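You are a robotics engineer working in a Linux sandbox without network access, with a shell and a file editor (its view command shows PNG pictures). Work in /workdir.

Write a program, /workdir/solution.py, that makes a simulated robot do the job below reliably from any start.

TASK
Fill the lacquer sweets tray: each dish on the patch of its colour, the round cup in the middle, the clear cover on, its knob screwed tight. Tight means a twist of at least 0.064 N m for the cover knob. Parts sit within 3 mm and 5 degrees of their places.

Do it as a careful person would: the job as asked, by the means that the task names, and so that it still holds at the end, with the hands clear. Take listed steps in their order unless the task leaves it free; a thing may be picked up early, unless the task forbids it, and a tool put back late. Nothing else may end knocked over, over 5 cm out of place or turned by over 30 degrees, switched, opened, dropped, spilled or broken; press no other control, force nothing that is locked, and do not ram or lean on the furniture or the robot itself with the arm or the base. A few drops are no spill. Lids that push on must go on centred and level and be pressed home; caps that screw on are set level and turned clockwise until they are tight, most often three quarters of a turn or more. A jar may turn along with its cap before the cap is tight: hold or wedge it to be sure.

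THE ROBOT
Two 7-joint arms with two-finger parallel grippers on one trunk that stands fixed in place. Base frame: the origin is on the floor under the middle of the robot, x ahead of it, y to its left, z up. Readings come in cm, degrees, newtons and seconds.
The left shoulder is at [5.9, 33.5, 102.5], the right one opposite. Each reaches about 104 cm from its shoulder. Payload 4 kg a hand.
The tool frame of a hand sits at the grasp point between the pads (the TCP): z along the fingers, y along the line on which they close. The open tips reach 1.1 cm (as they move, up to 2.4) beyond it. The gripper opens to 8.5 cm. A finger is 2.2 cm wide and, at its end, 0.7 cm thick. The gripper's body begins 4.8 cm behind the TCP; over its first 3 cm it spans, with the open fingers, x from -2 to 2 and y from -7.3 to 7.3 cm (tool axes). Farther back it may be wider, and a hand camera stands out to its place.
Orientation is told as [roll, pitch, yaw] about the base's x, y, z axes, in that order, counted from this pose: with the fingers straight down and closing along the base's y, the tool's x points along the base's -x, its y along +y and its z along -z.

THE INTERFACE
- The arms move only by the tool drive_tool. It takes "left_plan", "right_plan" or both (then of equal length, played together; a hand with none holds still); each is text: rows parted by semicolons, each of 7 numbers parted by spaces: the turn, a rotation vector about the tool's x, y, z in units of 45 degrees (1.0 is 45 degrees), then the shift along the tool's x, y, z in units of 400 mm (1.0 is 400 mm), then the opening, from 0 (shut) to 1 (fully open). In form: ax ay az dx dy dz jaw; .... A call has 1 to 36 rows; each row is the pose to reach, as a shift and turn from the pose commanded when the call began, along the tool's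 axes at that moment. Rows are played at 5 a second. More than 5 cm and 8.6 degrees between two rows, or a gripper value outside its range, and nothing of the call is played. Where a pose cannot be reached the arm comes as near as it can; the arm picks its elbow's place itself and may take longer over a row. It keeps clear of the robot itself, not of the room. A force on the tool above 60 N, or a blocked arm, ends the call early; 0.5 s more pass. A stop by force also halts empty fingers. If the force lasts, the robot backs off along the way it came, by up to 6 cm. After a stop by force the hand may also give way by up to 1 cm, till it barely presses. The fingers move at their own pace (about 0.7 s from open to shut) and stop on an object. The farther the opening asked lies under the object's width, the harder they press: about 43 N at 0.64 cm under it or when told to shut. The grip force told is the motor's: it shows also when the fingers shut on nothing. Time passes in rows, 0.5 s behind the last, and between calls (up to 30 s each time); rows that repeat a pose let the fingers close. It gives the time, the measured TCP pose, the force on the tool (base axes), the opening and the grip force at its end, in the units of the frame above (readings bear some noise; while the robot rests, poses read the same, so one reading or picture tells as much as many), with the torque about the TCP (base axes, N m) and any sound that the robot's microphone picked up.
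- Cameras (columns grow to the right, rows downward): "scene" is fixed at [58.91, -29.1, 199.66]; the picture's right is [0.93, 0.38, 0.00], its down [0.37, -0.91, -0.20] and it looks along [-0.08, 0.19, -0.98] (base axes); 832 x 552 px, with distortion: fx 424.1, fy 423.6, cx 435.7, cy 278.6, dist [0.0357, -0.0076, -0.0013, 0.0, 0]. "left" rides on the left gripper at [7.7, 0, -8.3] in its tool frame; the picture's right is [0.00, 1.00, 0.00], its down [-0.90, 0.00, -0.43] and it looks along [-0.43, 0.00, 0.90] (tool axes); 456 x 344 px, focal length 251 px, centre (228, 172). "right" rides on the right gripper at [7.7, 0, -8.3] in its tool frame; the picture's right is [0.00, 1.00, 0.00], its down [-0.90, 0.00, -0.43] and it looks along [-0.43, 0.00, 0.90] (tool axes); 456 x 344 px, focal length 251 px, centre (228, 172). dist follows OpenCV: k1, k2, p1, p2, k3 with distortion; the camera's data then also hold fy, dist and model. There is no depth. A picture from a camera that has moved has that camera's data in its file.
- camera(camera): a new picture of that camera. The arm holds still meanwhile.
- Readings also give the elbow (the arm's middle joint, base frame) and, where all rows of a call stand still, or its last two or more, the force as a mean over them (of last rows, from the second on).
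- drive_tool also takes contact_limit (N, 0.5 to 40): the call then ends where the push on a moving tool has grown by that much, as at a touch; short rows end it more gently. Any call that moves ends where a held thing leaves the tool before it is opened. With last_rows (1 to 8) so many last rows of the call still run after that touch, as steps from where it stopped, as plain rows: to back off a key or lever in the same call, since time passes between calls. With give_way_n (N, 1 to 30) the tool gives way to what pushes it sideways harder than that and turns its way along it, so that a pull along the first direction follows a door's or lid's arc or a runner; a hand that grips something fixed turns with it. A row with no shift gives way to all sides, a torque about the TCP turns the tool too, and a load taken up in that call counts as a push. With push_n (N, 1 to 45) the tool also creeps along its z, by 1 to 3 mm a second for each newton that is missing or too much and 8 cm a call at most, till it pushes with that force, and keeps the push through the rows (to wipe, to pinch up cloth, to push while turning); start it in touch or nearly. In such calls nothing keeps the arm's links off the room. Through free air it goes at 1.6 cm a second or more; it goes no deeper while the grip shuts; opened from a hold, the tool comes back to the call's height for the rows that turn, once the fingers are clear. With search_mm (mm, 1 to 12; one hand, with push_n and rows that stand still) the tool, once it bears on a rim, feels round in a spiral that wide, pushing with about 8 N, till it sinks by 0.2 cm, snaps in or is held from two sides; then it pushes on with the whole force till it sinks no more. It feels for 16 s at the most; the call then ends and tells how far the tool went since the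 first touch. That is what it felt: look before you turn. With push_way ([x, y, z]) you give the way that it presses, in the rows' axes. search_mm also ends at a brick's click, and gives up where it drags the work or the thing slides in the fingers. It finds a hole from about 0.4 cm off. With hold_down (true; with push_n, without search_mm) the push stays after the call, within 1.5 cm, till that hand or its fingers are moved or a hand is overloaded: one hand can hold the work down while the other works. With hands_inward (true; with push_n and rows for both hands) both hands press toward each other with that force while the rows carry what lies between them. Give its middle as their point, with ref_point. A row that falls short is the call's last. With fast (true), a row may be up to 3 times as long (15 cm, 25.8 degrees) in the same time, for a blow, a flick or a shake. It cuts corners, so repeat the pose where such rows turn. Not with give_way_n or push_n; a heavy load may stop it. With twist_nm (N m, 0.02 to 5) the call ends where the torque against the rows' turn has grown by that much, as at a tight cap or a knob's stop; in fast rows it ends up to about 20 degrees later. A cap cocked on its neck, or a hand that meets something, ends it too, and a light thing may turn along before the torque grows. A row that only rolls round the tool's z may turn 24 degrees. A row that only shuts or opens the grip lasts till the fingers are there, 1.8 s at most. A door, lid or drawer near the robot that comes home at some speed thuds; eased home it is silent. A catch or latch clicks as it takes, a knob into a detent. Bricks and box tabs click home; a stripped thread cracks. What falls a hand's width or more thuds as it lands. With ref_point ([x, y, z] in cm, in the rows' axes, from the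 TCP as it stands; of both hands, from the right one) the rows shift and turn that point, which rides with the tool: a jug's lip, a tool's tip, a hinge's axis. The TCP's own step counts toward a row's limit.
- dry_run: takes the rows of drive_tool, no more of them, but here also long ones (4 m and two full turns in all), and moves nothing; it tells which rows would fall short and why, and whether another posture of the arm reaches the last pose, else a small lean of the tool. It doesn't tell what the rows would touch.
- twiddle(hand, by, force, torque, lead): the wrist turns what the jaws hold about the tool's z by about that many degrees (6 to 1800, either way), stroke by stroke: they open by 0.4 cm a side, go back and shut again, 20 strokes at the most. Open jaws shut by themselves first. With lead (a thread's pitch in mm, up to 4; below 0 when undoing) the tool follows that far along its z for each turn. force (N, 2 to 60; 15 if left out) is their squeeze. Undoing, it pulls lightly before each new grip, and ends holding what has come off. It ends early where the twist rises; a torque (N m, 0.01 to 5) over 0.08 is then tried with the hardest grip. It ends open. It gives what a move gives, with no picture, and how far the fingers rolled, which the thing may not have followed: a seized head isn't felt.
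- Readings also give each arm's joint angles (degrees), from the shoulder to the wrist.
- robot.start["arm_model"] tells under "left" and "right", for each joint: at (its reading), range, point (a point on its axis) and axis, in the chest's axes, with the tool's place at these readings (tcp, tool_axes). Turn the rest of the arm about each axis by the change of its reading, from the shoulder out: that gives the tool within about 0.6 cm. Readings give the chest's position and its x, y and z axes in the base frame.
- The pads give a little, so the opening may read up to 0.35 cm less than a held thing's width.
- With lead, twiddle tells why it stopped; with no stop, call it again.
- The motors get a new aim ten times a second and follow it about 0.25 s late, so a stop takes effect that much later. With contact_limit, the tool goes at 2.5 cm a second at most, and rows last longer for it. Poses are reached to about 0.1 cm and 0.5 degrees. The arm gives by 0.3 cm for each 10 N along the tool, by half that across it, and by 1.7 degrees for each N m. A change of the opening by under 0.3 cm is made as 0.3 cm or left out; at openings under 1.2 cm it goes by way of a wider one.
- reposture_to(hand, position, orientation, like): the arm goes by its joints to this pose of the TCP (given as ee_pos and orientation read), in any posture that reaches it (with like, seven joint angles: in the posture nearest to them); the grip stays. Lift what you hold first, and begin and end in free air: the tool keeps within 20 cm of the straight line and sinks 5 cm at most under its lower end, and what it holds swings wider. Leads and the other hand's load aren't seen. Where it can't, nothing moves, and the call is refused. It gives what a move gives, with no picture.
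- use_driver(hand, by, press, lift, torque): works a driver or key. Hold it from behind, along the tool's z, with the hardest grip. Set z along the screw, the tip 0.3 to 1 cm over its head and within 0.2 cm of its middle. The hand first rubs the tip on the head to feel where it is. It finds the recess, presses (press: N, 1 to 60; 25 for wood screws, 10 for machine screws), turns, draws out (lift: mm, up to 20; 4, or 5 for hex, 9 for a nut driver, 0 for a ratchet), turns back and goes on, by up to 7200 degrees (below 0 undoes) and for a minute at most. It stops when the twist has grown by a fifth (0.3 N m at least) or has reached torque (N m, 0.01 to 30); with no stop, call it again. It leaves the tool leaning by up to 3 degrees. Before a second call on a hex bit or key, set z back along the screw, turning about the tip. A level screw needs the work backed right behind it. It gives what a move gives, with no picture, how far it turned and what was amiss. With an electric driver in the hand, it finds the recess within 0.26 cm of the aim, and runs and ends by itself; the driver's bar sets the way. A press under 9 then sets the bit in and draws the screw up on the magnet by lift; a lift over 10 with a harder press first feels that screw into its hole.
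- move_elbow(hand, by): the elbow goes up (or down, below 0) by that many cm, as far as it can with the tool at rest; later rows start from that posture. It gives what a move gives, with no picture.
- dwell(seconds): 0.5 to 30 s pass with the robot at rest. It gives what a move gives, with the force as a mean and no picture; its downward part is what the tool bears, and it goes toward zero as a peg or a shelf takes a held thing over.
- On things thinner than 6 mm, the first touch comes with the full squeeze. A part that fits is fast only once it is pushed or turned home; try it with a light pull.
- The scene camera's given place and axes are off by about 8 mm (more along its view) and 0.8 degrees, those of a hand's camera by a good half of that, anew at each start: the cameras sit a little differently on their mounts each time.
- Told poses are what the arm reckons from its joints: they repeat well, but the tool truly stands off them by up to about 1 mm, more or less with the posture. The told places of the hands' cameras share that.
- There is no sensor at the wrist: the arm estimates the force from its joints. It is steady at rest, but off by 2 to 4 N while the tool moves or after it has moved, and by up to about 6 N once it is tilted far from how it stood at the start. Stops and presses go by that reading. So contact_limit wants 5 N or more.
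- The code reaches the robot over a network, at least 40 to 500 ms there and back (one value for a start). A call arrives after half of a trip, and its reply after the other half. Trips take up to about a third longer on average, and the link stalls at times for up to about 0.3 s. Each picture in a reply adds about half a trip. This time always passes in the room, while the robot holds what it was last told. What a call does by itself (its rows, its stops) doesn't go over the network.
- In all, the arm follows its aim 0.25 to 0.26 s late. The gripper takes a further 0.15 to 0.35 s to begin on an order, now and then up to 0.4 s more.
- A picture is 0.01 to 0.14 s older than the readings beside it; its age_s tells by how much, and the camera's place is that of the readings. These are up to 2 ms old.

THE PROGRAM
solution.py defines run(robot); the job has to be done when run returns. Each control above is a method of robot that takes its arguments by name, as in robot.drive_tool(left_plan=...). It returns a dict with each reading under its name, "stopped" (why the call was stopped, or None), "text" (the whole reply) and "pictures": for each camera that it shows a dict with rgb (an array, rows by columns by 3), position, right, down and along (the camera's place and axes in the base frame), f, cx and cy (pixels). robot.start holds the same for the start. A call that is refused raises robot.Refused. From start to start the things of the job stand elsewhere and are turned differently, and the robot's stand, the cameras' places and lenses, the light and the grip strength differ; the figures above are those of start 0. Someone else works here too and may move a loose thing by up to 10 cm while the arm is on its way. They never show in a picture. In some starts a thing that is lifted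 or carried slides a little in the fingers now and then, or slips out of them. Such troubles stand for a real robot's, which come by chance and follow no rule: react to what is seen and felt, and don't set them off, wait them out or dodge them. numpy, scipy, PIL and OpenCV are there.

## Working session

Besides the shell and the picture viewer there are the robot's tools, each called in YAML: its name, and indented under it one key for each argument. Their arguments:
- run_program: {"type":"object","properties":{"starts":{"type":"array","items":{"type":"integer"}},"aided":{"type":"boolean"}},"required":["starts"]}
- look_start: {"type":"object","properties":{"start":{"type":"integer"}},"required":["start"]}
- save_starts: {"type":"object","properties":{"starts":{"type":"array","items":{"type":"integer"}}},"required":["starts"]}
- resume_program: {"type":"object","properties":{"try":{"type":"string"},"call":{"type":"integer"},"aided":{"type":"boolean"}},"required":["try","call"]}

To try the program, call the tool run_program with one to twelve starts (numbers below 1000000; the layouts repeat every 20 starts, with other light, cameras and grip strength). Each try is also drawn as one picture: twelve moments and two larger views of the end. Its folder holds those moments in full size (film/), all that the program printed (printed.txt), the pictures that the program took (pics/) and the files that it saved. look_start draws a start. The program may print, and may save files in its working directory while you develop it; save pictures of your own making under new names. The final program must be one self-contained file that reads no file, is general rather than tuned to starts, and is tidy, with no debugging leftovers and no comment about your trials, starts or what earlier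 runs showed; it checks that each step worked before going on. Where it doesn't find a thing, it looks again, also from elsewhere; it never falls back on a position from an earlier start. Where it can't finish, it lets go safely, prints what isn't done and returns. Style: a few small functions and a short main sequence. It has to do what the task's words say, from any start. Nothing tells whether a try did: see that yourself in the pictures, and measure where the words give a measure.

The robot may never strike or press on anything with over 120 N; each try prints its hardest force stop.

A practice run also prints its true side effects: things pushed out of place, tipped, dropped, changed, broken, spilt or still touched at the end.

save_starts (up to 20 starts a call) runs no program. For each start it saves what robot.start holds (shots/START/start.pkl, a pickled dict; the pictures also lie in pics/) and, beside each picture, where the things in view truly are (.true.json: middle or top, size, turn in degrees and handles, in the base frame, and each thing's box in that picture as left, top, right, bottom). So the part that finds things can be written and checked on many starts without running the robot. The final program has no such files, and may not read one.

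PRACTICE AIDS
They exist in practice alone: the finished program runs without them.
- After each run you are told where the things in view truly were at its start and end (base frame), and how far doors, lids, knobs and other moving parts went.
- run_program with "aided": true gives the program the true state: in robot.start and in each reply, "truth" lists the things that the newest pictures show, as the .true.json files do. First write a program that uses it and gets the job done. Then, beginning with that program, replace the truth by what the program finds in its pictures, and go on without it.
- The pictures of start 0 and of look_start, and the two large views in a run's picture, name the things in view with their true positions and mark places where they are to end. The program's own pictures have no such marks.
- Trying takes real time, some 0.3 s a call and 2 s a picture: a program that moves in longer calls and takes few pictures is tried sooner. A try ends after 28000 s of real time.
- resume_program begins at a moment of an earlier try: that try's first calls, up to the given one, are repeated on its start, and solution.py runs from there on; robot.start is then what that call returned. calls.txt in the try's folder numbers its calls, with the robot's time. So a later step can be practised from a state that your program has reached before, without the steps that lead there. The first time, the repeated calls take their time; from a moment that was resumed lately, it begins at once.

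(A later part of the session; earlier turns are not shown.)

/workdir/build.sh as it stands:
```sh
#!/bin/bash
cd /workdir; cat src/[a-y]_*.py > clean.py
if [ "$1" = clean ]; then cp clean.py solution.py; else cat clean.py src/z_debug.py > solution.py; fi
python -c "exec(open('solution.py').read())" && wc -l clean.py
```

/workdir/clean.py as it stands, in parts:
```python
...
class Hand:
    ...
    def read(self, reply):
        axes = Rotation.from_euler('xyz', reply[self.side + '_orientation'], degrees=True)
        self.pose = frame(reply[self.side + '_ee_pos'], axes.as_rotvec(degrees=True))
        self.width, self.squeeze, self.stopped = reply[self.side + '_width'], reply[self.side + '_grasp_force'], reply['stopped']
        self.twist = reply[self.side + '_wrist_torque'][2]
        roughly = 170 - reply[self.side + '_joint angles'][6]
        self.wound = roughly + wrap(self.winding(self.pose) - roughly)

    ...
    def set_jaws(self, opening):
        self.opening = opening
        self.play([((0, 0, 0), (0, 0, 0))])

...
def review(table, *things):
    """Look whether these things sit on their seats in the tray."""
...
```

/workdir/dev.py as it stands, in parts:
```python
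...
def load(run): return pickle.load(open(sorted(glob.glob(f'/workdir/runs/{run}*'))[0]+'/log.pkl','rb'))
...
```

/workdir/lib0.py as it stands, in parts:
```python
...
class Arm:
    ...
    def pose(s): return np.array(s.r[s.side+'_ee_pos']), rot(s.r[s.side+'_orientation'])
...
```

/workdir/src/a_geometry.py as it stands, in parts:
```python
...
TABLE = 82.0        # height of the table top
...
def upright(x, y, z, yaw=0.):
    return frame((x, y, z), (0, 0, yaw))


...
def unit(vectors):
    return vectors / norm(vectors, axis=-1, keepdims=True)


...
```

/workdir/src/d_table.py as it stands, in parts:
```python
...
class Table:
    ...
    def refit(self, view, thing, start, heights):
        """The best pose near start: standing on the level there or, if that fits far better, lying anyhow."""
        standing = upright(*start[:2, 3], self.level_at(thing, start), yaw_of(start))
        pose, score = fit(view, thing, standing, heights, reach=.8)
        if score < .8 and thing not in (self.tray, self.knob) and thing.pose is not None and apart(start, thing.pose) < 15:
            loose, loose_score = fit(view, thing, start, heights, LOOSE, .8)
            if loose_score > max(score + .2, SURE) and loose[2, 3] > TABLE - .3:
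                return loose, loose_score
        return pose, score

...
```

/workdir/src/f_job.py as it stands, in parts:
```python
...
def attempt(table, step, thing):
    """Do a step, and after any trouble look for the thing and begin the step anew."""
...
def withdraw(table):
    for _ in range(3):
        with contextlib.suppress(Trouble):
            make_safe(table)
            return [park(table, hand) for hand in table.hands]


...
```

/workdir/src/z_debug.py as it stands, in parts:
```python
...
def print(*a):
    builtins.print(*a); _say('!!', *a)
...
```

```bash
cd /workdir && cat src/f_job.py; cat src/z_debug.py
```

```text
# ---------------------------------------------------------------- picking and placing

def best_grip(table, hand, thing, goal):
    """The grip, in the thing's frame, that leaves the hand most room and keeps the wrist off its limits."""
    obstacles, points = table.obstacles(thing), hand_points(thing.width + SLACK)

    def cost(grip):
        windings = [hand.winding(pose @ grip) for pose in ([thing.pose] if thing.is_round else [thing.pose, goal])]
        crowding = np.exp(-1.5 * obstacles.query(apply(thing.pose @ grip, points))[0]).sum()
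        return crowding + .3 * sum(abs(wound - 180) > 170 for wound in windings) + abs(windings[0] - hand.wound) / 5000

    turns = range(0, 360, 15) if thing.is_round else (90, 270)
    return min((upright(0, 0, thing.grip + tip_length(thing.width), turn) for turn in turns), key=cost)


def reach_for(table, hand, thing, goal=None):
    """Bring the open fingers round a thing, after a last look from just above it."""
    hand.opening, over = thing.width + SLACK, upright(0, 0, thing.height - thing.grip + 1.5)
    for _ in range(5):
        if not reaches(hand, thing.pose) or tilt_of(thing.pose) > 30:
            break
        grip, expected = best_grip(table, hand, thing, goal), thing.pose
        travel(table, hand, expected @ over @ grip)
        if not table.spot(table.look(hand), thing):
            find(table, thing)
        elif norm(apply(expected, thing.body) - apply(thing.pose, thing.body), axis=1).max() < .8:
            hand.move(thing.pose @ over @ grip)
            hand.move(thing.pose @ grip, step=.3, contact_limit=7)
            if (inv(thing.pose @ grip) @ hand.pose)[2, 3] < .3:
                return
            hand.rise(over[2, 3])
    raise Trouble(f'the fingers did not get round the {thing.name}')


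def pick(table, hand, thing, goal=None):
    reach_for(table, hand, thing, goal)
    hand.grip(thing)
    thing.rest = None
    hand.rise(1.5)


def look_in_hand(table, hand):
    """Take a view and measure in it how the load sits in the fingers. A tilt must earn its place."""
    view, thing = table.look(hand), hand.load
    fits = [fit(view, thing, thing.pose, view.cover_heights([]), freedom, reach) for freedom in (HELD, LOOSE) for reach in (.15, .5, 1.2)]
    pose, score = max(fits, key=lambda result: result[1] - .04 * tilt_of(inv(thing.pose) @ result[0]))
    if score > SURE - .05:
        thing.pose, hand.hold = pose, inv(hand.pose) @ pose
    return view


def carry_over(table, hand, goal, height, wound=None):
    """Carry the load to a height over its goal. A round load may arrive turned any way."""
    if not reaches(hand, goal):
        raise Trouble(f'the place for the {hand.load.name} is out of reach')
    pose = raised(goal, height) @ inv(hand.hold)
    if hand.load.is_round:
        pose = hand.station(*pose[:3, 3], wound or np.clip(hand.wound, 20, 340))
    travel(table, hand, pose)


def lower(hand, goal, height=-.5):
    """Line the load up over its goal and lower it to a height, or till it bears; gives the height that it came to."""
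    if hand.load.is_round:
        goal = goal @ upright(0, 0, 0, yaw_of(inv(goal) @ hand.load.pose))
    hand.move(raised(goal, hand.load.pose[2, 3] - goal[2, 3]) @ inv(hand.hold))
    hand.move(raised(goal, height) @ inv(hand.hold), .3 if height > 0 else .12, contact_limit=6)
    return hand.load.pose[2, 3] - goal[2, 3]


def set_on(table, hand, base, seat, heights, wound=None):
    """Lower the load to its seat on a base, with a look at both from each of these heights; gives by how much it missed."""
    carry_over(table, hand, base.pose @ seat, heights[0], wound)
    for looked_before, height in enumerate((*heights[1:], -.5)):
        expected = base.pose
        if not table.spot(look_in_hand(table, hand), base, SURE - .1) and not looked_before:
            find(table, base)
            return np.inf
        if apart(expected, base.pose) > (.4 if looked_before else 1):
            return np.inf
        above = lower(hand, base.pose @ seat, height)
    return abs(above)


def let_go(hand):
    hand.release()
    hand.rise(5)


def free_spot(table, thing, hands, margin=4, near=30, far=67):
    """A spot of the table close to a thing, with a margin round it, that these hands reach."""
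    cells = table.cells[:, :, 1]
    room = np.minimum(table.obstacles(thing).query(cells)[0] - thing.radius, margin)
    merit = room - 3 * np.maximum(thing.radius + 3 - ndimage.distance_transform_edt(table.top()), 0)
    merit -= .03 * norm(cells - thing.pose[:3, 3], axis=2)
    for hand in hands:
        distance = norm(cells[..., :2] - hand.shoulder[:2, 3], axis=2)
        merit -= 9 * np.abs(distance - np.clip(distance, near, far))
    return upright(*cells.reshape(-1, 3)[merit.argmax(), :2], TABLE, yaw_of(thing.pose))


def set_down(table, hand, spot, wound=None):
    carry_over(table, hand, spot, 4, wound)
    look_in_hand(table, hand)
    lower(hand, spot)
    let_go(hand)


def set_aside(table, hand, *others):
    set_down(table, hand, free_spot(table, hand.load, (hand, *others)))


def fetch(table, thing, goal):
    """Pick a thing up with a hand that reaches its goal, by way of a free spot if need be; gives that hand."""
    hand = nearest_hand(table, thing.pose, goal)
    if not (reaches(hand, thing.pose) and reaches(hand, goal)):
        first, hand = nearest_hand(table, thing.pose), nearest_hand(table, goal)
        pick(table, first, thing, thing.pose)
        set_aside(table, first, hand)
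    pick(table, hand, thing, goal)
    return hand


def bring(table, thing):
    """Take a thing to its seat in the tray. A finger needs the cup's place to set a dish down."""
    if apart(thing.pose, table.tray.pose @ thing.seat) < .5 and review(table, thing):
        return
    if thing in table.dishes and table.cup.rest is not None:
        set_aside(table, fetch(table, table.cup, table.cup.pose))
    hand = fetch(table, thing, table.tray.pose @ thing.seat)
    if not any(set_on(table, hand, table.tray, thing.seat, (4, 1.6)) < .25 for _ in range(5)):
        raise Trouble(f'the {thing.name} does not go down on its seat')
    let_go(hand)
    if not review(table, thing):
        raise Trouble(f'the {thing.name} is off its seat')


# ---------------------------------------------------------------- the knob

FIRM = .13          # N m: twice the twist that counts as tight


def leaning(spot, lean, height):
    """The hand's pose that leans about a point between its pads, at a height over a spot."""
    return spot @ frame((0, 0, height), (0, lean, 0)) @ upright(0, 0, tip_length(3) - .5)


def turn_over(table, hand):
    """Lay the fallen knob at a free spot, take it anew with a leaning hand, and lean the other way by a quarter turn."""
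    knob, obstacles = hand.load, table.obstacles(hand.load)
    place = free_spot(table, knob, [hand], 12, 45, 57)[:3, 3]
    room = lambda spot: obstacles.query([apply(leaning(spot, lean, 1.5), hand_points(4)) for lean in (-28, 62)])[0].min()
    spot = max((hand.station(*place, 180 + aslant * hand.sign) for aslant in (-40, 40, -70)), key=room)
    set_down(table, hand, spot @ upright(0, 0, 0, 90), hand.winding(spot))
    travel(table, hand, leaning(spot, 0, 7))
    end = min(knob.lean, 90) - 28
    hand.move(leaning(spot, -28, 5))
    hand.move(leaning(spot, -28, 1.45), .3, contact_limit=7)
    hand.grip(knob)
    hand.move(leaning(spot, -28, 3.4))
    hand.move(leaning(spot, end, 3.4))
    hand.move(leaning(spot, end, 1.3), .12, contact_limit=6)
    hand.release()
    hand.move(leaning(spot, end, 7))
    hand.move(leaning(spot, 0, 9))
    knob.pose = spot


def lifts_cover(table, hand):
    """Raise the knob a little, see whether the cover comes with it, and lower it again."""
    cover, down = table.cover, hand.pose
    hand.rise(1.7)
    view = table.look(hand)
    pose, score = fit(view, cover, raised(cover.pose, .6), table.hiding(view, cover), LOOSE, .9)
    if score < SURE or pose[2, 3] < cover.pose[2, 3] + .6:
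        return False
    hand.move(raised(down, -.3), .15, contact_limit=6)
    return True


def fetch_upright(table, knob):
    for _ in range(4):
        hand = fetch(table, knob, table.cover.pose)
        if knob.lean == 0:
            return hand
        turn_over(table, hand)
    raise Trouble('the knob does not stay upright')


def start_knob(table, knob):
    """Set the knob on the cover's stud and turn it till its thread has taken."""
    hand = fetch_upright(table, knob)
    for _ in range(5):
        if set_on(table, hand, table.cover, upright(0, 0, STUD - .18), (3,), 180 + 155 * hand.sign) < .6:
            hand.roll(300, 10, wait=3, push_n=8)
            if lifts_cover(table, hand):
                let_go(hand)
                table.things.remove(knob)
                return add_knob(table.cover, knob)
    raise Trouble('the knob does not take the thread')


def stroke(hand, cover, angle):
    """Wind back by whole flutes, and turn the knob clockwise under a push that holds the cover still.
    Gives the twist that the knob bears at the end: what the wrist loses when the fingers open."""
    hand.roll(-30 * round(((180 - hand.wound) * hand.sign + 150) / 30) - 10)
    hand.move(raised(upright(*cover.pose[:3, 3], yaw_of(hand.pose)), cover.grip + tip_length(cover.width)))
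    hand.roll(10)       # takes up the wrist's own friction
    hand.grip(cover)
    hand.roll(angle, 12, wait=3, push_n=10, twist_nm=.25)
    if hand.stopped:
        hand.roll(8, 2, wait=3, push_n=10)
    borne = hand.twist
    hand.release()
    return borne - hand.twist


def screw(table, cover, strokes=3):
    """Turn the knob for so many strokes, or till it has been firm twice running; gives the twist that it bore both times."""
    hand, twists = nearest_hand(table, cover.pose), [0.]
    reach_for(table, hand, cover)
    while len(twists) <= strokes and min(twists[-2:]) < FIRM:
        twists.append(stroke(hand, cover, 20 if twists[-1] >= FIRM else 300))
    hand.rise(5)
    return min(twists[-2:])


def tighten(table, cover):
    parts = (*table.dishes, table.cup, cover)
    if not review(table, *parts):
        close(table, cover)
    twist = screw(table, cover, 16)
    if twist < FIRM:
        raise Trouble('the knob does not come tight')
    if not review(table, *parts):
        raise Trouble('a part has come off its seat')
    return twist


# ---------------------------------------------------------------- the job

def make_safe(table):
    """Put down whatever is held and lift the hands clear."""
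    for hand in table.hands:
        if hand.load:
            set_aside(table, hand)
        elif hand.pose[2, 3] < TABLE + 12:
            hand.rise(5)


def attempt(table, step, thing):
    """Do a step, and after any trouble look for the thing and begin the step anew."""
    for again in range(5):
        try:
            if again:
                make_safe(table)
                find(table, thing)
            return step(table, thing)
        except Trouble as trouble:
            print('Trouble:', trouble)
    raise Trouble(f'gave up on the {thing.name}')


def fill(table):
    """Bring the dishes and then the cup, till all are seen on their seats together."""
    parts = sorted(table.dishes, key=lambda dish: dish.pose[1, 3]) + [table.cup]
    for _ in range(3):
        for part in parts:
            if part.rest is None:
                attempt(table, bring, part)
        if review(table, *parts):
            return
    raise Trouble('the tray does not stay filled')


def close(table, cover):
    """Put the cover on the filled tray. If it has fallen on the tray, take it off first."""
    if apart(cover.pose, table.tray.pose) < 2 * cover.radius:
        set_aside(table, fetch(table, cover, cover.pose))
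    fill(table)
    bring(table, cover)


def withdraw(table):
    for _ in range(3):
        with contextlib.suppress(Trouble):
            make_safe(table)
            return [park(table, hand) for hand in table.hands]


def run(robot):
    table = Table(robot)
    try:
        survey(table)
        fill(table)
        attempt(table, start_knob, table.knob)
        attempt(table, screw, table.cover)
        attempt(table, close, table.cover)
        twist = attempt(table, tighten, table.cover)
        print(f'Done: the tray is filled and covered, and the knob bore a twist of {twist:.2f} N m.')
    except Trouble as trouble:
        missing = [thing.name for thing in (*table.dishes, table.cup, table.cover) if thing.rest is None]
        print(f'Not done, {trouble}. Not in place: {", ".join(missing) or "nothing"}. The knob is not known to be tight.')
    withdraw(table)


# ======== development only ========
import pickle, time, builtins
_F = []
def _say(*a):
    if not _F: _F.append(open('debug.txt', 'w'))
    builtins.print(*a, file=_F[0], flush=True)
np.set_printoptions(suppress=True, linewidth=200, precision=2)
def print(*a):
    builtins.print(*a); _say('!!', *a)
_LOG = {'looks': [], 'n': 0}
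def _p(p): return 'None' if p is None else f'({p[0,3]:.2f},{p[1,3]:.2f},{p[2,3]:.2f} y{yaw_of(p):.1f} t{tilt_of(p):.1f})'
_play = Hand.play
def _dplay(self, rows, **g):
    try: _play(self, rows, **g)
    finally:
        _LOG['n'] += 1
        r = _LOG['last']
        extra = [l for l in r['text'].split('\n') if not any(l.startswith(k) for k in ('left joints', 'right joints', 't:', 'left_', 'right_', 'chest', 'left mean', 'right mean', 'stopped'))]
        _say(f"  {_LOG['n']} t{r['t']} {self.side[0]} n{len(rows)} {_p(self.pose)} w{self.wound:.0f} j7 {r[self.side+'_joint angles'][6]} jaw {self.width} {self.squeeze} F{r[self.side+'_ft_force']} Tz {r[self.side+'_wrist_torque'][2]} {g or ''} {(self.stopped or '')[:150]} {extra or ''}")
Hand.play = _dplay
_look = Table.look
def _dlook(self, hand):
    v = _look(self, hand); _LOG['n'] += 1
    _LOG['looks'].append(dict(n=_LOG['n'], side=hand.side, pic=_LOG['last']['pictures'][hand.side], width=hand.width, camera=hand.camera, hand=hand.pose, load=hand.load and hand.load.name, hold=hand.hold,
                              poses={t.name: t.pose for t in self.things}, rests={t.name: t.rest for t in self.things}, truth=_LOG['last'].get('truth')))
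    _say(f"  {_LOG['n']} LOOK {hand.side}")
    return v
Table.look = _dlook
_search = Table.search
def _dsearch(self, view, thing):
    r = _search(self, view, thing); _say(f'     search {thing.name}{getattr(thing, "lean", "")} {_p(r[0])} {r[1]:.2f}'); return r
Table.search = _dsearch
_refit = Table.refit
def _drefit(self, view, thing, *a):
    import sys
    r = _refit(self, view, thing, *a)
    if sys._getframe(1).f_code.co_name == 'seated': _say(f'     seated? {thing.name} {_p(inv(self.tray.pose @ thing.seat) @ r[0])} {r[1]:.2f}')
    return r
Table.refit = _drefit
def _trace(name):
    f = globals()[name]
    def g(*a, **k):
        _say('>', name, *[getattr(x, 'name', getattr(x, 'side', '')) for x in a if not isinstance(x, np.ndarray)])
        r = f(*a, **k)
        if name == 'calibrate': _say('   mount', a[1].camera[:3, 3], turn_of(a[1].camera), 'tray', _p(a[0].tray.pose), bool(r))
        elif name == 'review': _say('   < review', r, *[x.name[:3] + _p(inv(a[0].tray.pose @ x.seat) @ x.pose) for x in a[1:]])
        elif isinstance(r, (bool, float, np.bool_, np.floating)): _say('   <', name, r)
        return r
    globals()[name] = g
for _n in ('calibrate', 'find', 'pick', 'set_on', 'bring', 'review', 'start_knob', 'screw', 'lifts_cover', 'tighten', 'set_aside', 'lower', 'let_go', 'stroke', 'turn_over', 'close', 'make_safe'):
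    if _n in globals(): _trace(_n)
if 'look_in_hand' in globals():
    _lih = look_in_hand
    def look_in_hand(table, hand, *a):
        b = hand.hold
        try: return _lih(table, hand, *a)
        finally: _say('     hold', _p(b), '->', _p(hand.hold), turn_of(inv(b) @ hand.hold))
_fit = fit
def fit(view, thing, *a, **k):
    r = _fit(view, thing, *a, **k)
    import sys
    if sys._getframe(1).f_code.co_name not in ('refit', '<listcomp>', 'look_in_hand'): _say(f'     fit {thing.name} {_p(r[0])} {r[1]:.2f}')
    return r
class _Robot:
    def __init__(s, r): s.r, s.start, s.Refused = r, r.start, r.Refused
    def __getattr__(s, k):
        def f(**a):
            _LOG['last'] = getattr(s.r, k)(**a); return _LOG['last']
        return f
_init = Table.__init__
def _dinit(self, robot): _init(self, robot); _LOG['table'] = self
Table.__init__ = _dinit
_run = run
def run(robot):
    t0 = time.process_time()
    try: _run(_Robot(robot))
    finally:
        t = _LOG['table']
        pickle.dump(dict(looks=_LOG['looks'], start=_LOG.get('start', robot.start), solid=t.solid, poses={x.name: x.pose for x in t.things}, cameras=[h.camera for h in t.hands]), open('log.pkl', 'wb'))
        _say('cpu', time.process_time() - t0, 'calls', _LOG['n'], 'looks', len(_LOG['looks']))
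        for x in t.things: _say(x.name, _p(x.pose))
```

```bash
cd /workdir && ls runs | tail -12; ls runs/019_start40; sed -n '/> bring green/,/> bring/p' runs/019_start40/debug.txt | head -70 | cut -c1-260
```

```text
014_start21
014_start24
015_start24
016_start24
017_start24
018_start24
019_start26
019_start28
019_start31
019_start40
019_start42
019_start43
calls.txt
debug.txt
film
film.png
log.pkl
pics
printed.txt
solution.py
```

```bash
cd /workdir && grep -n "missed" runs/019_start40/debug.txt; awk '/fingers missed/{n=NR} {a[NR]=$0} END{for(i=n-25;i<n+25;i++) print substr(a[i],1,230)}' runs/019_start40/debug.txt; cat sheet.py
```

```text
162:!! Trouble: the fingers missed the green dish
     search tray (61.45,3.20,82.00 y2.2 t0.0) 0.90
> lower right 
  50 t131.7 r n1 (64.77,-1.52,88.16 y-145.5 t0.0) w174 j7 6.9 jaw 5.68 24.7 F[2.5, 1.2, -1.3] Tz 0.02   
  51 t136.6 r n18 (64.73,-1.44,86.43 y-145.5 t0.2) w174 j7 6.7 jaw 5.68 25.0 F[2.5, 1.0, 0.2] Tz -0.1 {'contact_limit': 6} stopped in row 18 (right hand): the force on the tool changed by as much as was asked; the commanded pose n
   < lower -0.09584492942784095
   < set_on 0.09584492942784095
> let_go right
  52 t138.1 r n1 (64.74,-1.44,86.42 y-145.0 t0.3) w174 j7 7.2 jaw 6.68 0.0 F[1.6, 0.3, 0.4] Tz -0.05   
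  53 t139.7 r n3 (64.76,-1.45,91.45 y-145.0 t0.2) w174 j7 7.2 jaw 6.68 0.1 F[2.3, 0.9, -0.6] Tz -0.08   
> review  purple dish
  54 t141.9 r n7 (61.42,3.18,99.05 y-140.0 t0.2) w173 j7 7.1 jaw 6.68 0.0 F[2.7, 2.2, 0.7] Tz -0.07   
  55 LOOK right
     search tray (61.50,3.21,82.00 y2.2 t0.0) 1.00
     seated? purple dish (-0.10,0.07,0.00 y-0.6 t0.0) 0.87
   < review True pur(-0.10,0.07,0.00 y-0.6 t0.0)
> bring  green dish
> pick  right green dish
  56 t147.3 r n20 (62.78,-0.45,96.67 y97.9 t0.1) w292 j7 -106.8 jaw 6.68 0.1 F[3.5, -0.7, 0.4] Tz -0.13   
  57 t149.7 r n7 (67.82,-12.96,88.46 y86.0 t0.3) w292 j7 -104.5 jaw 6.68 0.0 F[3.8, 1.0, 1.1] Tz -0.01   
  58 LOOK right
     search green dish (67.87,-12.93,82.00 y-6.9 t0.0) 1.00
  59 t151.2 r n1 (67.83,-13.01,88.40 y83.2 t0.2) w295 j7 -107.1 jaw 6.68 0.1 F[2.6, 0.1, 0.3] Tz -0.09   
  60 t154.1 r n10 (67.93,-12.96,85.50 y83.2 t0.2) w295 j7 -106.7 jaw 6.68 0.1 F[1.1, 1.1, 0.9] Tz -0.05 {'contact_limit': 7}  
  61 t155.5 r n1 (67.93,-12.96,85.53 y83.2 t0.4) w295 j7 -106.8 jaw 4.8 0.0 F[1.4, -0.5, 0.7] Tz -0.1   
  62 t156.9 r n1 (67.92,-12.96,85.52 y83.2 t0.4) w295 j7 -106.8 jaw 6.68 0.1 F[1.4, -0.7, 0.7] Tz -0.11   
!! Trouble: the fingers missed the green dish
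> make_safe 
  63 t158.3 r n3 (67.88,-12.94,90.59 y83.2 t0.4) w295 j7 -107.6 jaw 6.68 0.0 F[3.5, 2.0, -1.3] Tz -0.08   
> find  green dish
  64 t160.5 r n7 (67.87,-12.90,98.97 y83.2 t0.1) w295 j7 -109.4 jaw 6.68 0.0 F[3.0, -0.3, -0.1] Tz -0.14   
  65 LOOK right
     search green dish (62.39,-17.72,82.00 y-7.3 t0.0) 1.00
> bring  green dish
> pick  right green dish
  66 t163.9 r n9 (62.38,-17.72,88.40 y82.8 t0.2) w293 j7 -102.5 jaw 6.68 0.0 F[2.5, 0.4, -1.3] Tz 0.06   
  67 LOOK right
     search green dish (62.35,-17.71,82.00 y-7.4 t0.0) 1.00
  68 t165.4 r n1 (62.39,-17.72,88.42 y82.8 t0.2) w293 j7 -102.5 jaw 6.68 0.0 F[2.6, 0.5, -1.4] Tz 0.06   
  69 t168.2 r n10 (62.36,-17.70,85.54 y82.8 t0.2) w293 j7 -102.0 jaw 6.68 0.1 F[1.8, 1.8, 1.1] Tz -0.05 {'contact_limit': 7}  
  70 t169.6 r n1 (62.34,-17.71,85.58 y82.8 t0.1) w293 j7 -102.0 jaw 5.68 23.2 F[2.0, 2.0, 1.6] Tz -0.03   
  71 t170.6 r n1 (62.35,-17.64,87.06 y82.8 t0.1) w293 j7 -102.3 jaw 5.68 23.0 F[3.3, 3.0, -1.8] Tz 0.02   
> set_on  right tray 
  72 t171.9 r n2 (62.35,-17.65,90.08 y82.8 t0.1) w293 j7 -102.9 jaw 5.68 22.8 F[2.0, 1.2, -2.3] Tz 0.02   
  73 t177.3 r n20 (52.46,-4.71,90.20 y-176.1 t0.2) w208 j7 -30.7 jaw 5.68 27.6 F[4.7, -0.5, 0.5] Tz -0.03   
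  74 t180.0 r n9 (58.50,8.08,90.37 y-147.9 t0.1) w186 j7 -9.7 jaw 5.68 26.9 F[1.5, 1.2, -2.2] Tz -0.05   
  75 LOOK right
     hold (-0.01,-0.02,-3.58 y-90.2 t0.1) -> (-0.39,-0.01,-4.07 y-93.5 t0.1) [-0.01  0.03 -3.32]
     search tray (61.45,3.21,82.00 y2.4 t0.0) 0.86
> lower right 
  76 t181.5 r n1 (58.11,7.80,90.46 y-144.2 t0.1) w182 j7 -6.3 jaw 5.68 27.3 F[4.2, 0.6, -0.9] Tz -0.09   
import sys,glob,cv2,numpy as np
run=sorted(glob.glob(f'runs/{sys.argv[1]}*'))[0]
fs=[f for f in sorted(glob.glob(run+'/pics/*.png'),key=lambda f:int(f.split('/')[-1].split('_')[0])) if 'scene' not in f]
num=lambda f:int(f.split('/')[-1].split('_')[0])
a,b=(int(v) for v in sys.argv[2].split('-')); fs=[f for f in fs if a<=num(f)<=b]
k=float(sys.argv[3]) if len(sys.argv)>3 else 1; n=int(sys.argv[4]) if len(sys.argv)>4 else 4
ims=[]
for f in fs:
    im=cv2.resize(cv2.imread(f),None,fx=k,fy=k,interpolation=cv2.INTER_CUBIC if k>1 else cv2.INTER_AREA); cv2.putText(im,f.split('/')[-1][:-4],(5,18),0,.6,(0,255,255),2); ims.append(im)
while len(ims)%n: ims.append(0*ims[0])
cv2.imwrite('v/s.png',np.vstack([np.hstack(ims[i:i+n]) for i in range(0,len(ims),n)]))
```

View /workdir/runs/019_start40/film.png

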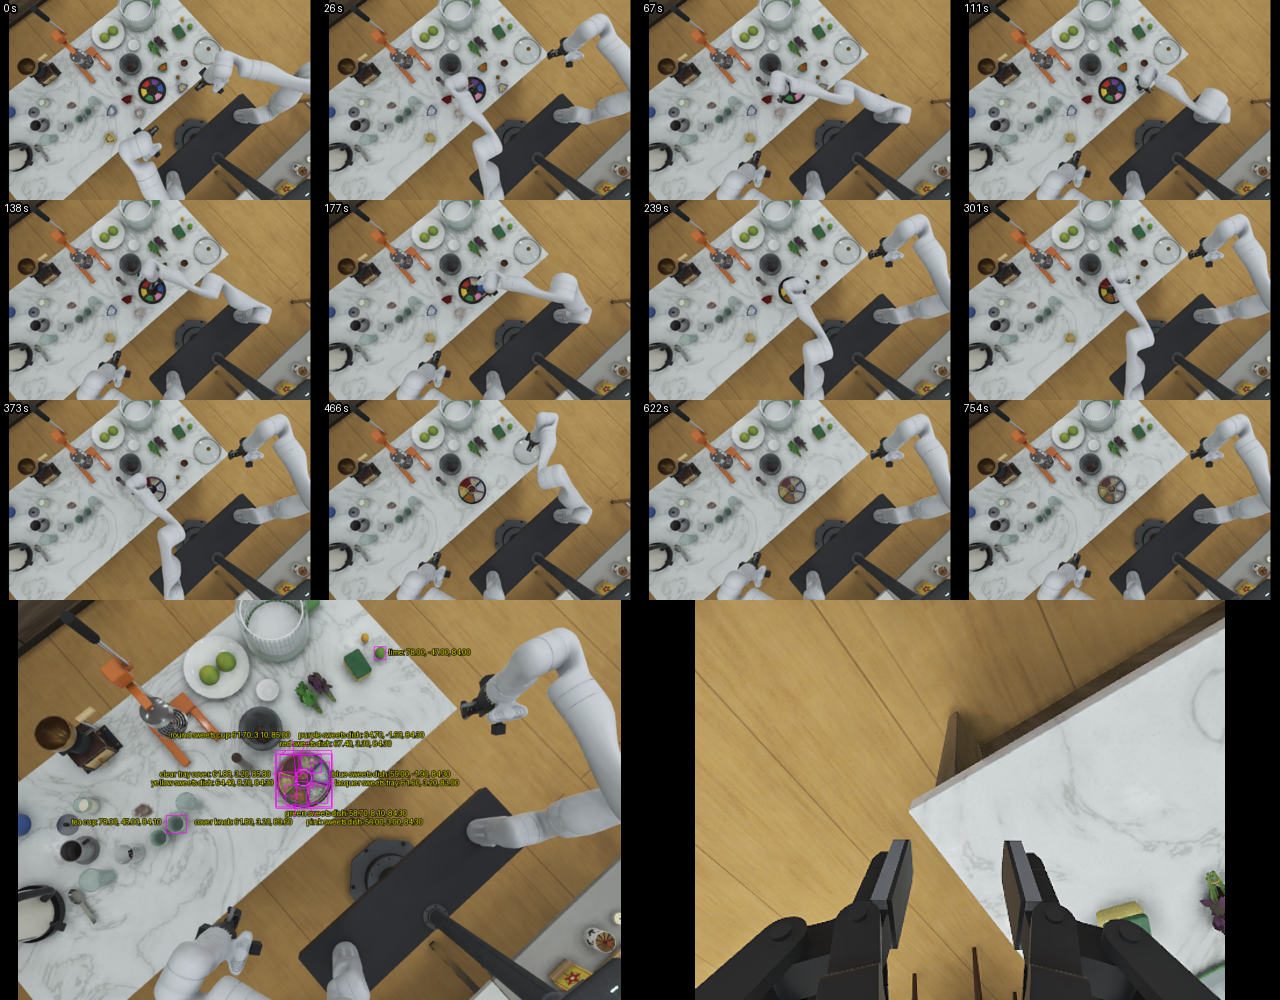

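```bash
cd /workdir && cat mkresume.py; cat b3.py; grep -n "> close" -A40 runs/019_start40/debug.txt | cut -c1-200 | head -70; grep -n "" runs/019_start40/calls.txt | sed -n 255,275p | cut -c1-150
```

```text
# usage: mkresume.py RUN LOOK BODYFILE ; state is that noted just before look LOOK
from dev import *
import base64,zlib,os
os.system('./build.sh')
run,n,body=sys.argv[1],int(sys.argv[2]),open(sys.argv[3]).read()
L=load(run); k=[x for x in L['looks'] if x['n']>=n][0]
st={a:b for a,b in L['start'].items() if a!='pictures'}; st['pictures']={s:{a:b for a,b in p.items() if a!='rgb'} for s,p in L['start']['pictures'].items()}
S=dict(start=st,poses=k['poses'],rests=k['rests'],solid=L['solid'],cameras=L['cameras'])
blob=base64.b64encode(zlib.compress(pickle.dumps(S))).decode()
open('solution.py','a').write(f'''
import base64, zlib
def _run(robot):
    S = pickle.loads(zlib.decompress(base64.b64decode("{blob}")))
    now, robot.start = robot.start, S['start']
    table = Table(robot)
    for x in table.things: x.pose, x.rest = S['poses'].get(x.name), S['rests'].get(x.name)
    if 'knob' not in S['poses']: add_knob(table.cover, table.knob); table.things.remove(table.knob)
    table.solid, table.mapped = S['solid'], True
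    for h, c in zip(table.hands, S['cameras']):
        h.read(now); h.camera, h.aim, h.opening = c, h.pose, min(8.5, h.width)
    _LOG['start'] = S['start']
    body(table, robot)
{body}
''')
def body(table, robot):
    knob = table.knob
    find(table, knob)
    hand = fetch(table, knob, table.cover.pose)
    hand.hold = hand.hold @ upright(0, 0, 0, 180)
    global look_in_hand
    keep, look_in_hand = look_in_hand, lambda *a: None
    turn_over(table, hand)
    look_in_hand = keep
    for i in range(5):
        try:
            find(table, knob)
            hand = fetch_upright(table, knob)
            carry_over(table, hand, upright(62, -10, TABLE), 3 + i)
            hand.load, hand.opening = None, 3.4
            hand.move(upright(0, -8, 0) @ hand.aim, 1.)
        except Trouble as t: print(t); make_safe(table)
    find(table, knob)
497:> close  cover
498-> review  blue dish purple dish pink dish red dish green dish yellow dish cup
499-  242 t555.5 r n20 (40.11,-43.93,108.08 y99.2 t0.2) w244 j7 -62.0 jaw 3.96 0.0 F[1.7, 1.5, -0.4] Tz 0.06   
500-  243 t560.3 r n20 (40.08,-43.92,108.04 y-113.4 t0.3) w97 j7 84.1 jaw 3.96 0.0 F[0.3, 0.4, -1.1] Tz -0.06   
501-  244 t563.5 r n12 (40.04,-43.89,108.08 y-32.4 t0.1) w16 j7 164.2 jaw 3.96 0.1 F[0.3, -1.1, 0.5] Tz -0.11   
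502-  245 t568.3 l n20 (61.52,3.15,99.02 y-13.6 t0.1) w15 j7 170.4 jaw 6.68 0.1 F[-1.7, -0.1, -0.9] Tz -0.05   
503-  246 t569.5 l n2 (61.52,3.18,99.04 y-14.0 t0.2) w15 j7 171.0 jaw 6.68 0.1 F[-0.3, 0.7, -2.3] Tz -0.01   
504-  247 LOOK left
505-     search tray (61.52,3.34,82.00 y2.5 t0.0) 0.93
506-     seated? blue dish (-0.02,0.06,0.00 y1.2 t0.0) 0.94
507-     seated? purple dish (-0.11,0.06,0.00 y0.3 t0.0) 0.96
508-     seated? pink dish (-0.01,0.03,0.00 y0.6 t0.0) 1.00
509-     seated? red dish (-0.06,-0.07,0.00 y0.5 t0.0) 0.98
510-     seated? green dish (0.01,-0.12,0.00 y0.4 t0.0) 0.90
511-     seated? yellow dish (0.01,-0.10,0.00 y-0.5 t0.0) 0.92
512-     seated? cup (0.01,-0.05,0.00 y-0.0 t0.0) 0.98
513-   < review True blu(-0.02,0.06,0.00 y1.2 t0.0) pur(-0.11,0.06,0.00 y0.3 t0.0) pin(-0.01,0.03,0.00 y0.6 t0.0) red(-0.06,-0.07,0.00 y0.5 t0.0) gre(0.01,-0.12,0.00 y0.4 t0.0) yel(0.01,-0.10,0.00 y-0
514-> bring  cover
515-> pick  right cover
516-  248 t575.8 l n20 (40.07,43.96,108.05 y31.8 t0.1) w15 j7 170.9 jaw 6.68 0.2 F[-1.0, 0.0, -1.6] Tz -0.01   
517-  249 t577.0 l n2 (40.07,43.97,108.00 y32.3 t0.1) w15 j7 170.4 jaw 6.68 0.0 F[0.0, 0.1, -0.7] Tz 0.05   
518-  250 t580.2 r n12 (56.97,-44.53,93.94 y-29.1 t0.4) w17 j7 157.3 jaw 3.96 0.2 F[4.3, 0.3, 1.6] Tz -0.04   
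519-  251 LOOK right
520-     search cover (56.97,-44.43,82.00 y-179.0 t0.0) 0.95
521-  252 t581.8 r n1 (56.97,-44.37,94.33 y-29.0 t0.4) w17 j7 157.2 jaw 3.96 0.0 F[2.2, 0.1, -0.3] Tz -0.03   
522-  253 t585.0 r n12 (56.95,-44.43,90.92 y-29.0 t0.3) w17 j7 157.0 jaw 3.96 0.0 F[2.2, 3.1, -1.6] Tz -0.02 {'contact_limit': 7}  
523-  254 t587.3 r n1 (56.97,-44.41,90.95 y-29.1 t0.3) w17 j7 157.0 jaw 2.88 27.0 F[1.7, 2.7, -1.6] Tz -0.04   
524-  255 t588.3 r n1 (56.93,-44.42,92.35 y-29.1 t0.3) w17 j7 157.2 jaw 2.88 27.5 F[-0.2, 2.8, -2.3] Tz -0.14   
525-> set_on  right tray 
526-  256 t589.8 r n3 (56.91,-44.37,97.57 y-29.1 t0.3) w17 j7 157.7 jaw 2.88 27.2 F[2.6, -0.4, -4.5] Tz -0.01   
527-  257 t594.6 r n20 (61.27,0.92,97.30 y14.2 t0.4) w18 j7 155.6 jaw 2.88 27.1 F[3.6, 0.8, -1.4] Tz 0.0   
528-  258 t596.1 r n3 (61.53,3.31,97.39 y13.4 t0.1) w20 j7 154.6 jaw 2.88 28.0 F[3.0, -0.9, -2.8] Tz -0.04   
529-  259 t597.6 r n1 (61.51,3.35,95.60 y13.4 t0.1) w20 j7 153.9 jaw 2.88 27.5 F[2.4, 0.2, -1.3] Tz -0.03 {'contact_limit': 10}  
530-  260 LOOK right
531-     hold (0.04,-0.05,-8.95 y-149.9 t0.3) -> (0.03,-0.03,-8.99 y-149.9 t0.2) [-0.1  -0.16 -0.  ]
532-     search tray (61.45,3.19,82.00 y2.3 t0.0) 0.77
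533-> lower right 
534-  261 t599.2 r n1 (61.50,3.20,95.51 y13.4 t0.4) w20 j7 154.2 jaw 2.88 27.5 F[4.8, 2.3, -2.2] Tz -0.06   
535-  262 t601.6 r n8 (61.38,3.21,93.36 y13.4 t0.4) w20 j7 153.4 jaw 2.88 27.8 F[1.8, -0.4, -2.9] Tz -0.08 {'contact_limit': 6}  
536-   < lower 1.5732203767172734
537-  263 LOOK right
255:255 588.3 s drive_tool
256:256 589.8 s drive_tool
257:257 594.6 s drive_tool
258:258 596.1 s drive_tool
259:259 597.6 s drive_tool
260:260 597.9 s camera
261:261 599.2 s drive_tool
262:262 601.6 s drive_tool
263:263 602.0 s camera
264:264 603.2 s drive_tool
265:265 607.9 s drive_tool
266:266 609.5 s drive_tool
267:267 610.9 s drive_tool
268:268 612.6 s drive_tool
269:269 612.9 s camera
270:270 614.8 s drive_tool
271:271 615.0 s camera
272:272 620.2 s drive_tool
273:273 622.1 s drive_tool
274:274 627.7 s drive_tool
275:275 629.1 s drive_tool
```

```bash
cd /workdir && cat > b4.py <<'EOF'
def body(table, robot):
    global carry_over
    keep = carry_over
    def dropping(table, hand, goal, height, wound=None):
        global carry_over
        carry_over = keep
        way = unit(hand.load.pose[:2, 3] - goal[:2, 3]) * OFFSET
        keep(table, hand, upright(*way, 0) @ goal, height, wound)
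        hand.set_jaws(4.)
    carry_over = dropping
    try:
        attempt(table, close, table.cover)
        print('closed', review(table, *table.dishes, table.cup, table.cover))
    except Trouble as t: print('FAILED', t)
    withdraw(table)
EOF
(echo "OFFSET = 13"; cat b4.py) > b4x.py; python mkresume.py 019_start40 247 b4x.py
```

```text
1042 clean.py
```

resume_program:
  try: "019_start40"
  call: 246

```text
start 40: the program ran to its end; ended at 690 s after 63 calls; force stops 0; side effects: none; picture: runs/020_start40/film.png
truly, at the start (base frame, cm): lacquer sweets tray middle [61.5, 3.2, 83.0], turned -88.0 degrees; red sweets dish middle [67.2, 20.3, 83.5], turned -109.0 degrees; yellow sweets dish middle [55.3, 46.1, 83.5], turned 177.0 degrees; green sweets dish middle [67.9, -12.9, 83.5], turned -97.0 degrees; pink sweets dish middle [55.6, 20.3, 83.5], turned 97.0 degrees; blue sweets dish middle [68.3, 33.2, 83.5], turned -60.0 degrees; purple sweets dish middle [49.2, -13.5, 83.5], turned 92.0 degrees; round sweets cup middle [60.6, -25.5, 84.2], turned 24.0 degrees; clear tray cover middle [56.8, -44.5, 85.0], turned -140.0 degrees; cover knob middle [56.3, -16.1, 83.5], turned -126.0 degrees
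truly, at the end (base frame, cm): lacquer sweets tray middle [61.5, 3.2, 83.0], turned -88.0 degrees; red sweets dish middle [67.2, 3.4, 84.3], turned -88.0 degrees; yellow sweets dish middle [64.2, 8.3, 84.3], turned -28.0 degrees; green sweets dish middle [58.5, 8.1, 84.3], turned 32.0 degrees; pink sweets dish middle [55.8, 3.0, 84.3], turned 93.0 degrees; blue sweets dish middle [58.9, -1.8, 84.3], turned 153.0 degrees; purple sweets dish middle [64.5, -1.5, 84.3], turned -147.0 degrees; round sweets cup middle [61.5, 3.4, 85.0], turned 48.0 degrees; clear tray cover middle [61.6, 3.3, 85.8], turned -98.0 degrees; cover knob middle [61.6, 3.3, 89.8], turned 118.0 degrees; lime middle [78.0, -47.0, 84.0], turned -80.0 degrees
truly, parts that move: citrus press ram slides from 0 (shut) to 70 (open) mm: 0 at the start, 0 to 0 on the way, 0 at the end
Trouble: the cover slipped out of the fingers
closed True
```

```bash
cd /workdir && grep -v "^  [0-9]* t" runs/020_start40/debug.txt | cut -c1-200 | sed -n 10,90p; rm -f v/s.png; python sheet.py 020 1-999 0.8 4
```

```text
     seated? yellow dish (0.02,-0.10,0.00 y-0.4 t0.0) 0.96
     seated? cup (0.01,-0.05,0.00 y0.0 t0.0) 1.00
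   < review True blu(-0.01,0.06,0.00 y1.2 t0.0) pur(-0.11,0.05,0.00 y0.4 t0.0) pin(-0.01,0.03,0.00 y0.8 t0.0) red(-0.05,-0.07,0.00 y0.4 t0.0) gre(0.01,-0.12,0.00 y0.2 t0.0) yel(0.02,-0.10,0.00 y-0.4 t
> bring  cover
> pick  right cover
  6 LOOK right
     search cover (57.01,-44.41,82.00 y-179.0 t0.0) 0.94
> set_on  right tray 
!! Trouble: the cover slipped out of the fingers
> make_safe 
> find  cover
  17 LOOK right
     search cover (60.57,-8.63,84.24 y0.0 t13.7) 0.76
> close  cover
> pick  right cover
  19 LOOK right
     search cover (60.58,-8.65,84.21 y-0.0 t13.8) 0.86
> set_aside  right
  27 LOOK right
     hold (0.04,0.04,-8.94 y-0.1 t0.1) -> (-0.03,-0.03,-8.95 y-0.1 t0.1) [-0.01  0.14 -0.  ]
> lower right
   < lower -0.045560611218448344
> let_go right
> review  blue dish purple dish pink dish red dish green dish yellow dish cup
  34 LOOK right
     search tray (61.49,3.20,82.00 y2.2 t0.0) 0.93
     seated? blue dish (0.00,0.06,0.00 y0.7 t0.0) 0.86
     seated? purple dish (-0.13,0.06,0.00 y0.8 t0.0) 1.00
     seated? pink dish (-0.02,0.03,0.00 y0.6 t0.0) 1.00
     seated? red dish (0.12,-0.10,-0.38 y-0.1 t1.8) 0.97
     seated? green dish (0.00,-0.11,0.00 y0.1 t0.0) 0.91
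     seated? yellow dish (-0.01,-0.10,0.00 y-0.5 t0.0) 0.92
     seated? cup (0.02,0.14,0.00 y0.0 t0.0) 1.00
  36 LOOK right
     search tray (61.50,3.20,82.00 y2.1 t0.0) 0.79
     seated? red dish (0.24,-0.02,-0.68 y0.5 t2.7) 0.96
  39 LOOK right
     search tray (61.47,3.21,82.00 y2.4 t0.0) 0.74
     seated? red dish (0.04,-0.10,0.00 y-0.8 t0.0) 0.91
   < review True blu(0.00,0.06,0.00 y0.7 t0.0) pur(-0.13,0.06,0.00 y0.8 t0.0) pin(-0.02,0.03,0.00 y0.6 t0.0) red(0.04,-0.10,0.00 y-0.8 t0.0) gre(0.00,-0.11,0.00 y0.1 t0.0) yel(-0.01,-0.10,0.00 y-0.5 t
> bring  cover
> pick  right cover
  41 LOOK right
     search cover (61.04,-20.01,82.00 y-8.7 t0.0) 0.93
> set_on  right tray 
  49 LOOK right
     hold (-0.07,0.01,-8.94 y120.0 t0.2) -> (-0.06,-0.01,-8.98 y120.0 t0.3) [ 0.08 -0.09  0.  ]
     search tray (61.49,3.22,82.00 y2.4 t0.0) 0.80
> lower right 
   < lower 1.5858551077034946
  52 LOOK right
     hold (-0.06,-0.01,-8.98 y120.0 t0.3) -> (-0.08,-0.01,-8.98 y120.0 t0.8) [ 0.45 -0.29 -0.  ]
     search tray (61.49,3.21,82.00 y2.5 t0.0) 0.53
> lower right 
   < lower -0.03540533795741396
   < set_on 0.03540533795741396
> let_go right
> review  cover
  58 LOOK right
     search tray (61.50,3.22,82.00 y2.4 t0.0) 0.53
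     seated? cover (0.12,0.10,0.00 y0.0 t0.0) 0.78
   < review True cov(0.12,0.10,0.00 y0.0 t0.0)
> review  red dish yellow dish green dish pink dish blue dish purple dish cup cover
  60 LOOK right
     search tray (61.49,3.23,82.00 y2.4 t0.0) 0.52
     seated? red dish (0.02,-0.12,0.00 y-0.7 t0.0) 0.91
     seated? yellow dish (0.01,-0.11,0.00 y-0.3 t0.0) 0.97
     seated? green dish (-0.01,-0.09,0.00 y0.2 t0.0) 0.94
     seated? pink dish (-0.02,0.04,0.00 y0.7 t0.0) 0.74
     seated? blue dish (-0.09,0.05,0.00 y-0.3 t0.0) 0.86
     seated? purple dish (-0.14,0.05,0.00 y0.5 t0.0) 0.81
     seated? cup (0.06,0.18,0.00 y-0.0 t0.0) 0.88
     seated? cover (0.12,0.09,0.00 y-0.0 t0.0) 0.75
   < review True red(0.02,-0.12,0.00 y-0.7 t0.0) yel(0.01,-0.11,0.00 y-0.3 t0.0) gre(-0.01,-0.09,0.00 y0.2 t0.0) pin(-0.02,0.04,0.00 y0.7 t0.0) blu(-0.09,0.05,0.00 y-0.3 t0.0) pur(-0.14,0.05,0.00 y0.5
!! closed True
> make_safe 
cpu 2.491735372 calls 63 looks 13
tray (61.49,3.23,82.00 y2.4 t0.0)
red dish (67.24,3.35,82.80 y1.8 t0.0)
yellow dish (64.25,8.27,82.80 y62.2 t0.0)
green dish (58.51,8.10,82.80 y122.7 t0.0)
```

View /workdir/v/s.png

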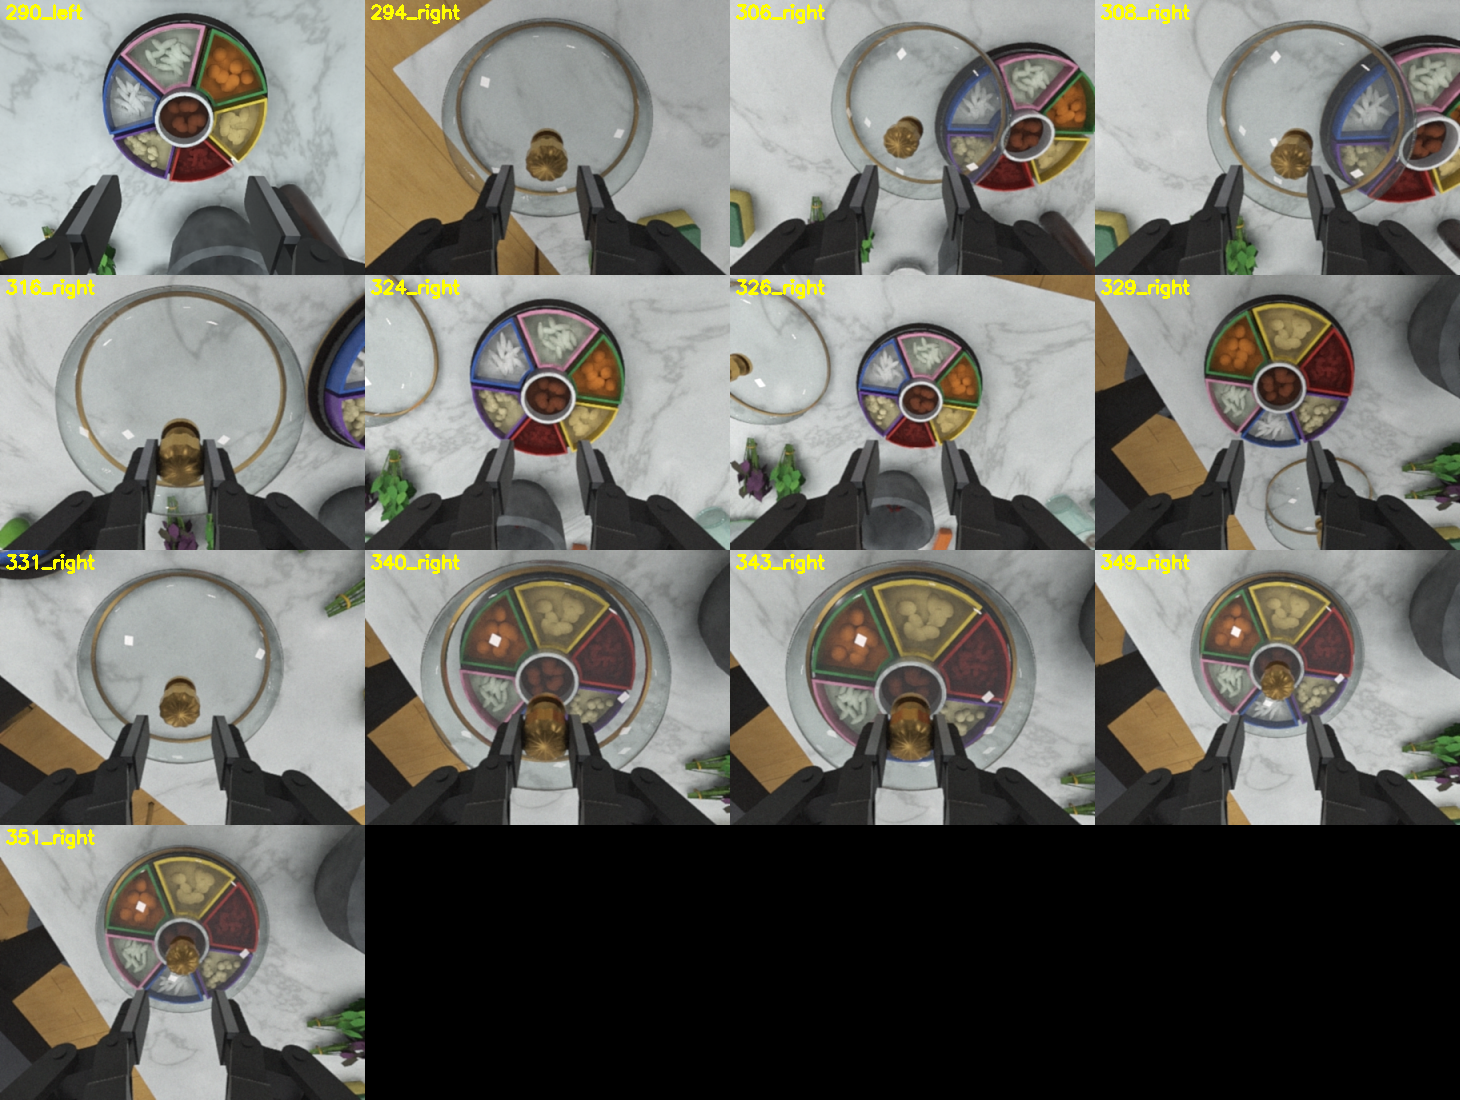

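```bash
cd /workdir && python - <<'EOF'
p='src/d_table.py'; s=open(p).read()
s=s.replace("loose[2, 3] > TABLE - .3:", "loose[2, 3] > standing[2, 3] - .15:")
open(p,'w').write(s)
EOF
(echo "OFFSET = 4.5"; cat b4.py) > b4x.py; python mkresume.py 019_start40 247 b4x.py
```

```text
1042 clean.py
```

resume_program:
  try: "019_start40"
  call: 246

```text
start 40: the program ran to its end; ended at 695 s after 61 calls; force stops 0; side effects: none; picture: runs/021_start40/film.png
truly, at the start (base frame, cm): lacquer sweets tray middle [61.5, 3.2, 83.0], turned -88.0 degrees; red sweets dish middle [67.2, 20.3, 83.5], turned -109.0 degrees; yellow sweets dish middle [55.3, 46.1, 83.5], turned 177.0 degrees; green sweets dish middle [67.9, -12.9, 83.5], turned -97.0 degrees; pink sweets dish middle [55.6, 20.3, 83.5], turned 97.0 degrees; blue sweets dish middle [68.3, 33.2, 83.5], turned -60.0 degrees; purple sweets dish middle [49.2, -13.5, 83.5], turned 92.0 degrees; round sweets cup middle [60.6, -25.5, 84.2], turned 24.0 degrees; clear tray cover middle [56.8, -44.5, 85.0], turned -140.0 degrees; cover knob middle [56.3, -16.1, 83.5], turned -126.0 degrees
truly, at the end (base frame, cm): lacquer sweets tray middle [61.5, 3.2, 83.0], turned -88.0 degrees; red sweets dish middle [67.0, 3.5, 84.3], turned -88.0 degrees; yellow sweets dish middle [64.2, 8.3, 84.3], turned -28.0 degrees; green sweets dish middle [58.5, 8.1, 84.3], turned 32.0 degrees; pink sweets dish middle [56.0, 3.0, 84.3], turned 92.0 degrees; blue sweets dish middle [58.9, -1.8, 84.3], turned 153.0 degrees; purple sweets dish middle [64.5, -1.5, 84.3], turned -147.0 degrees; round sweets cup middle [61.5, 3.2, 85.0], turned 49.0 degrees; clear tray cover middle [61.4, 3.3, 85.8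], turned -92.0 degrees; cover knob middle [61.4, 3.3, 89.8], turned 124.0 degrees; lime middle [78.0, -47.0, 84.0], turned -80.0 degrees
truly, parts that move: citrus press ram slides from 0 (shut) to 70 (open) mm: 0 at the start, 0 to 0 on the way, 0 at the end
Trouble: the cover slipped out of the fingers
closed True
```

```bash
cd /workdir && (echo "OFFSET = 1.2"; cat b4.py) > b4x.py; python mkresume.py 019_start40 247 b4x.py
```

```text
1042 clean.py
```

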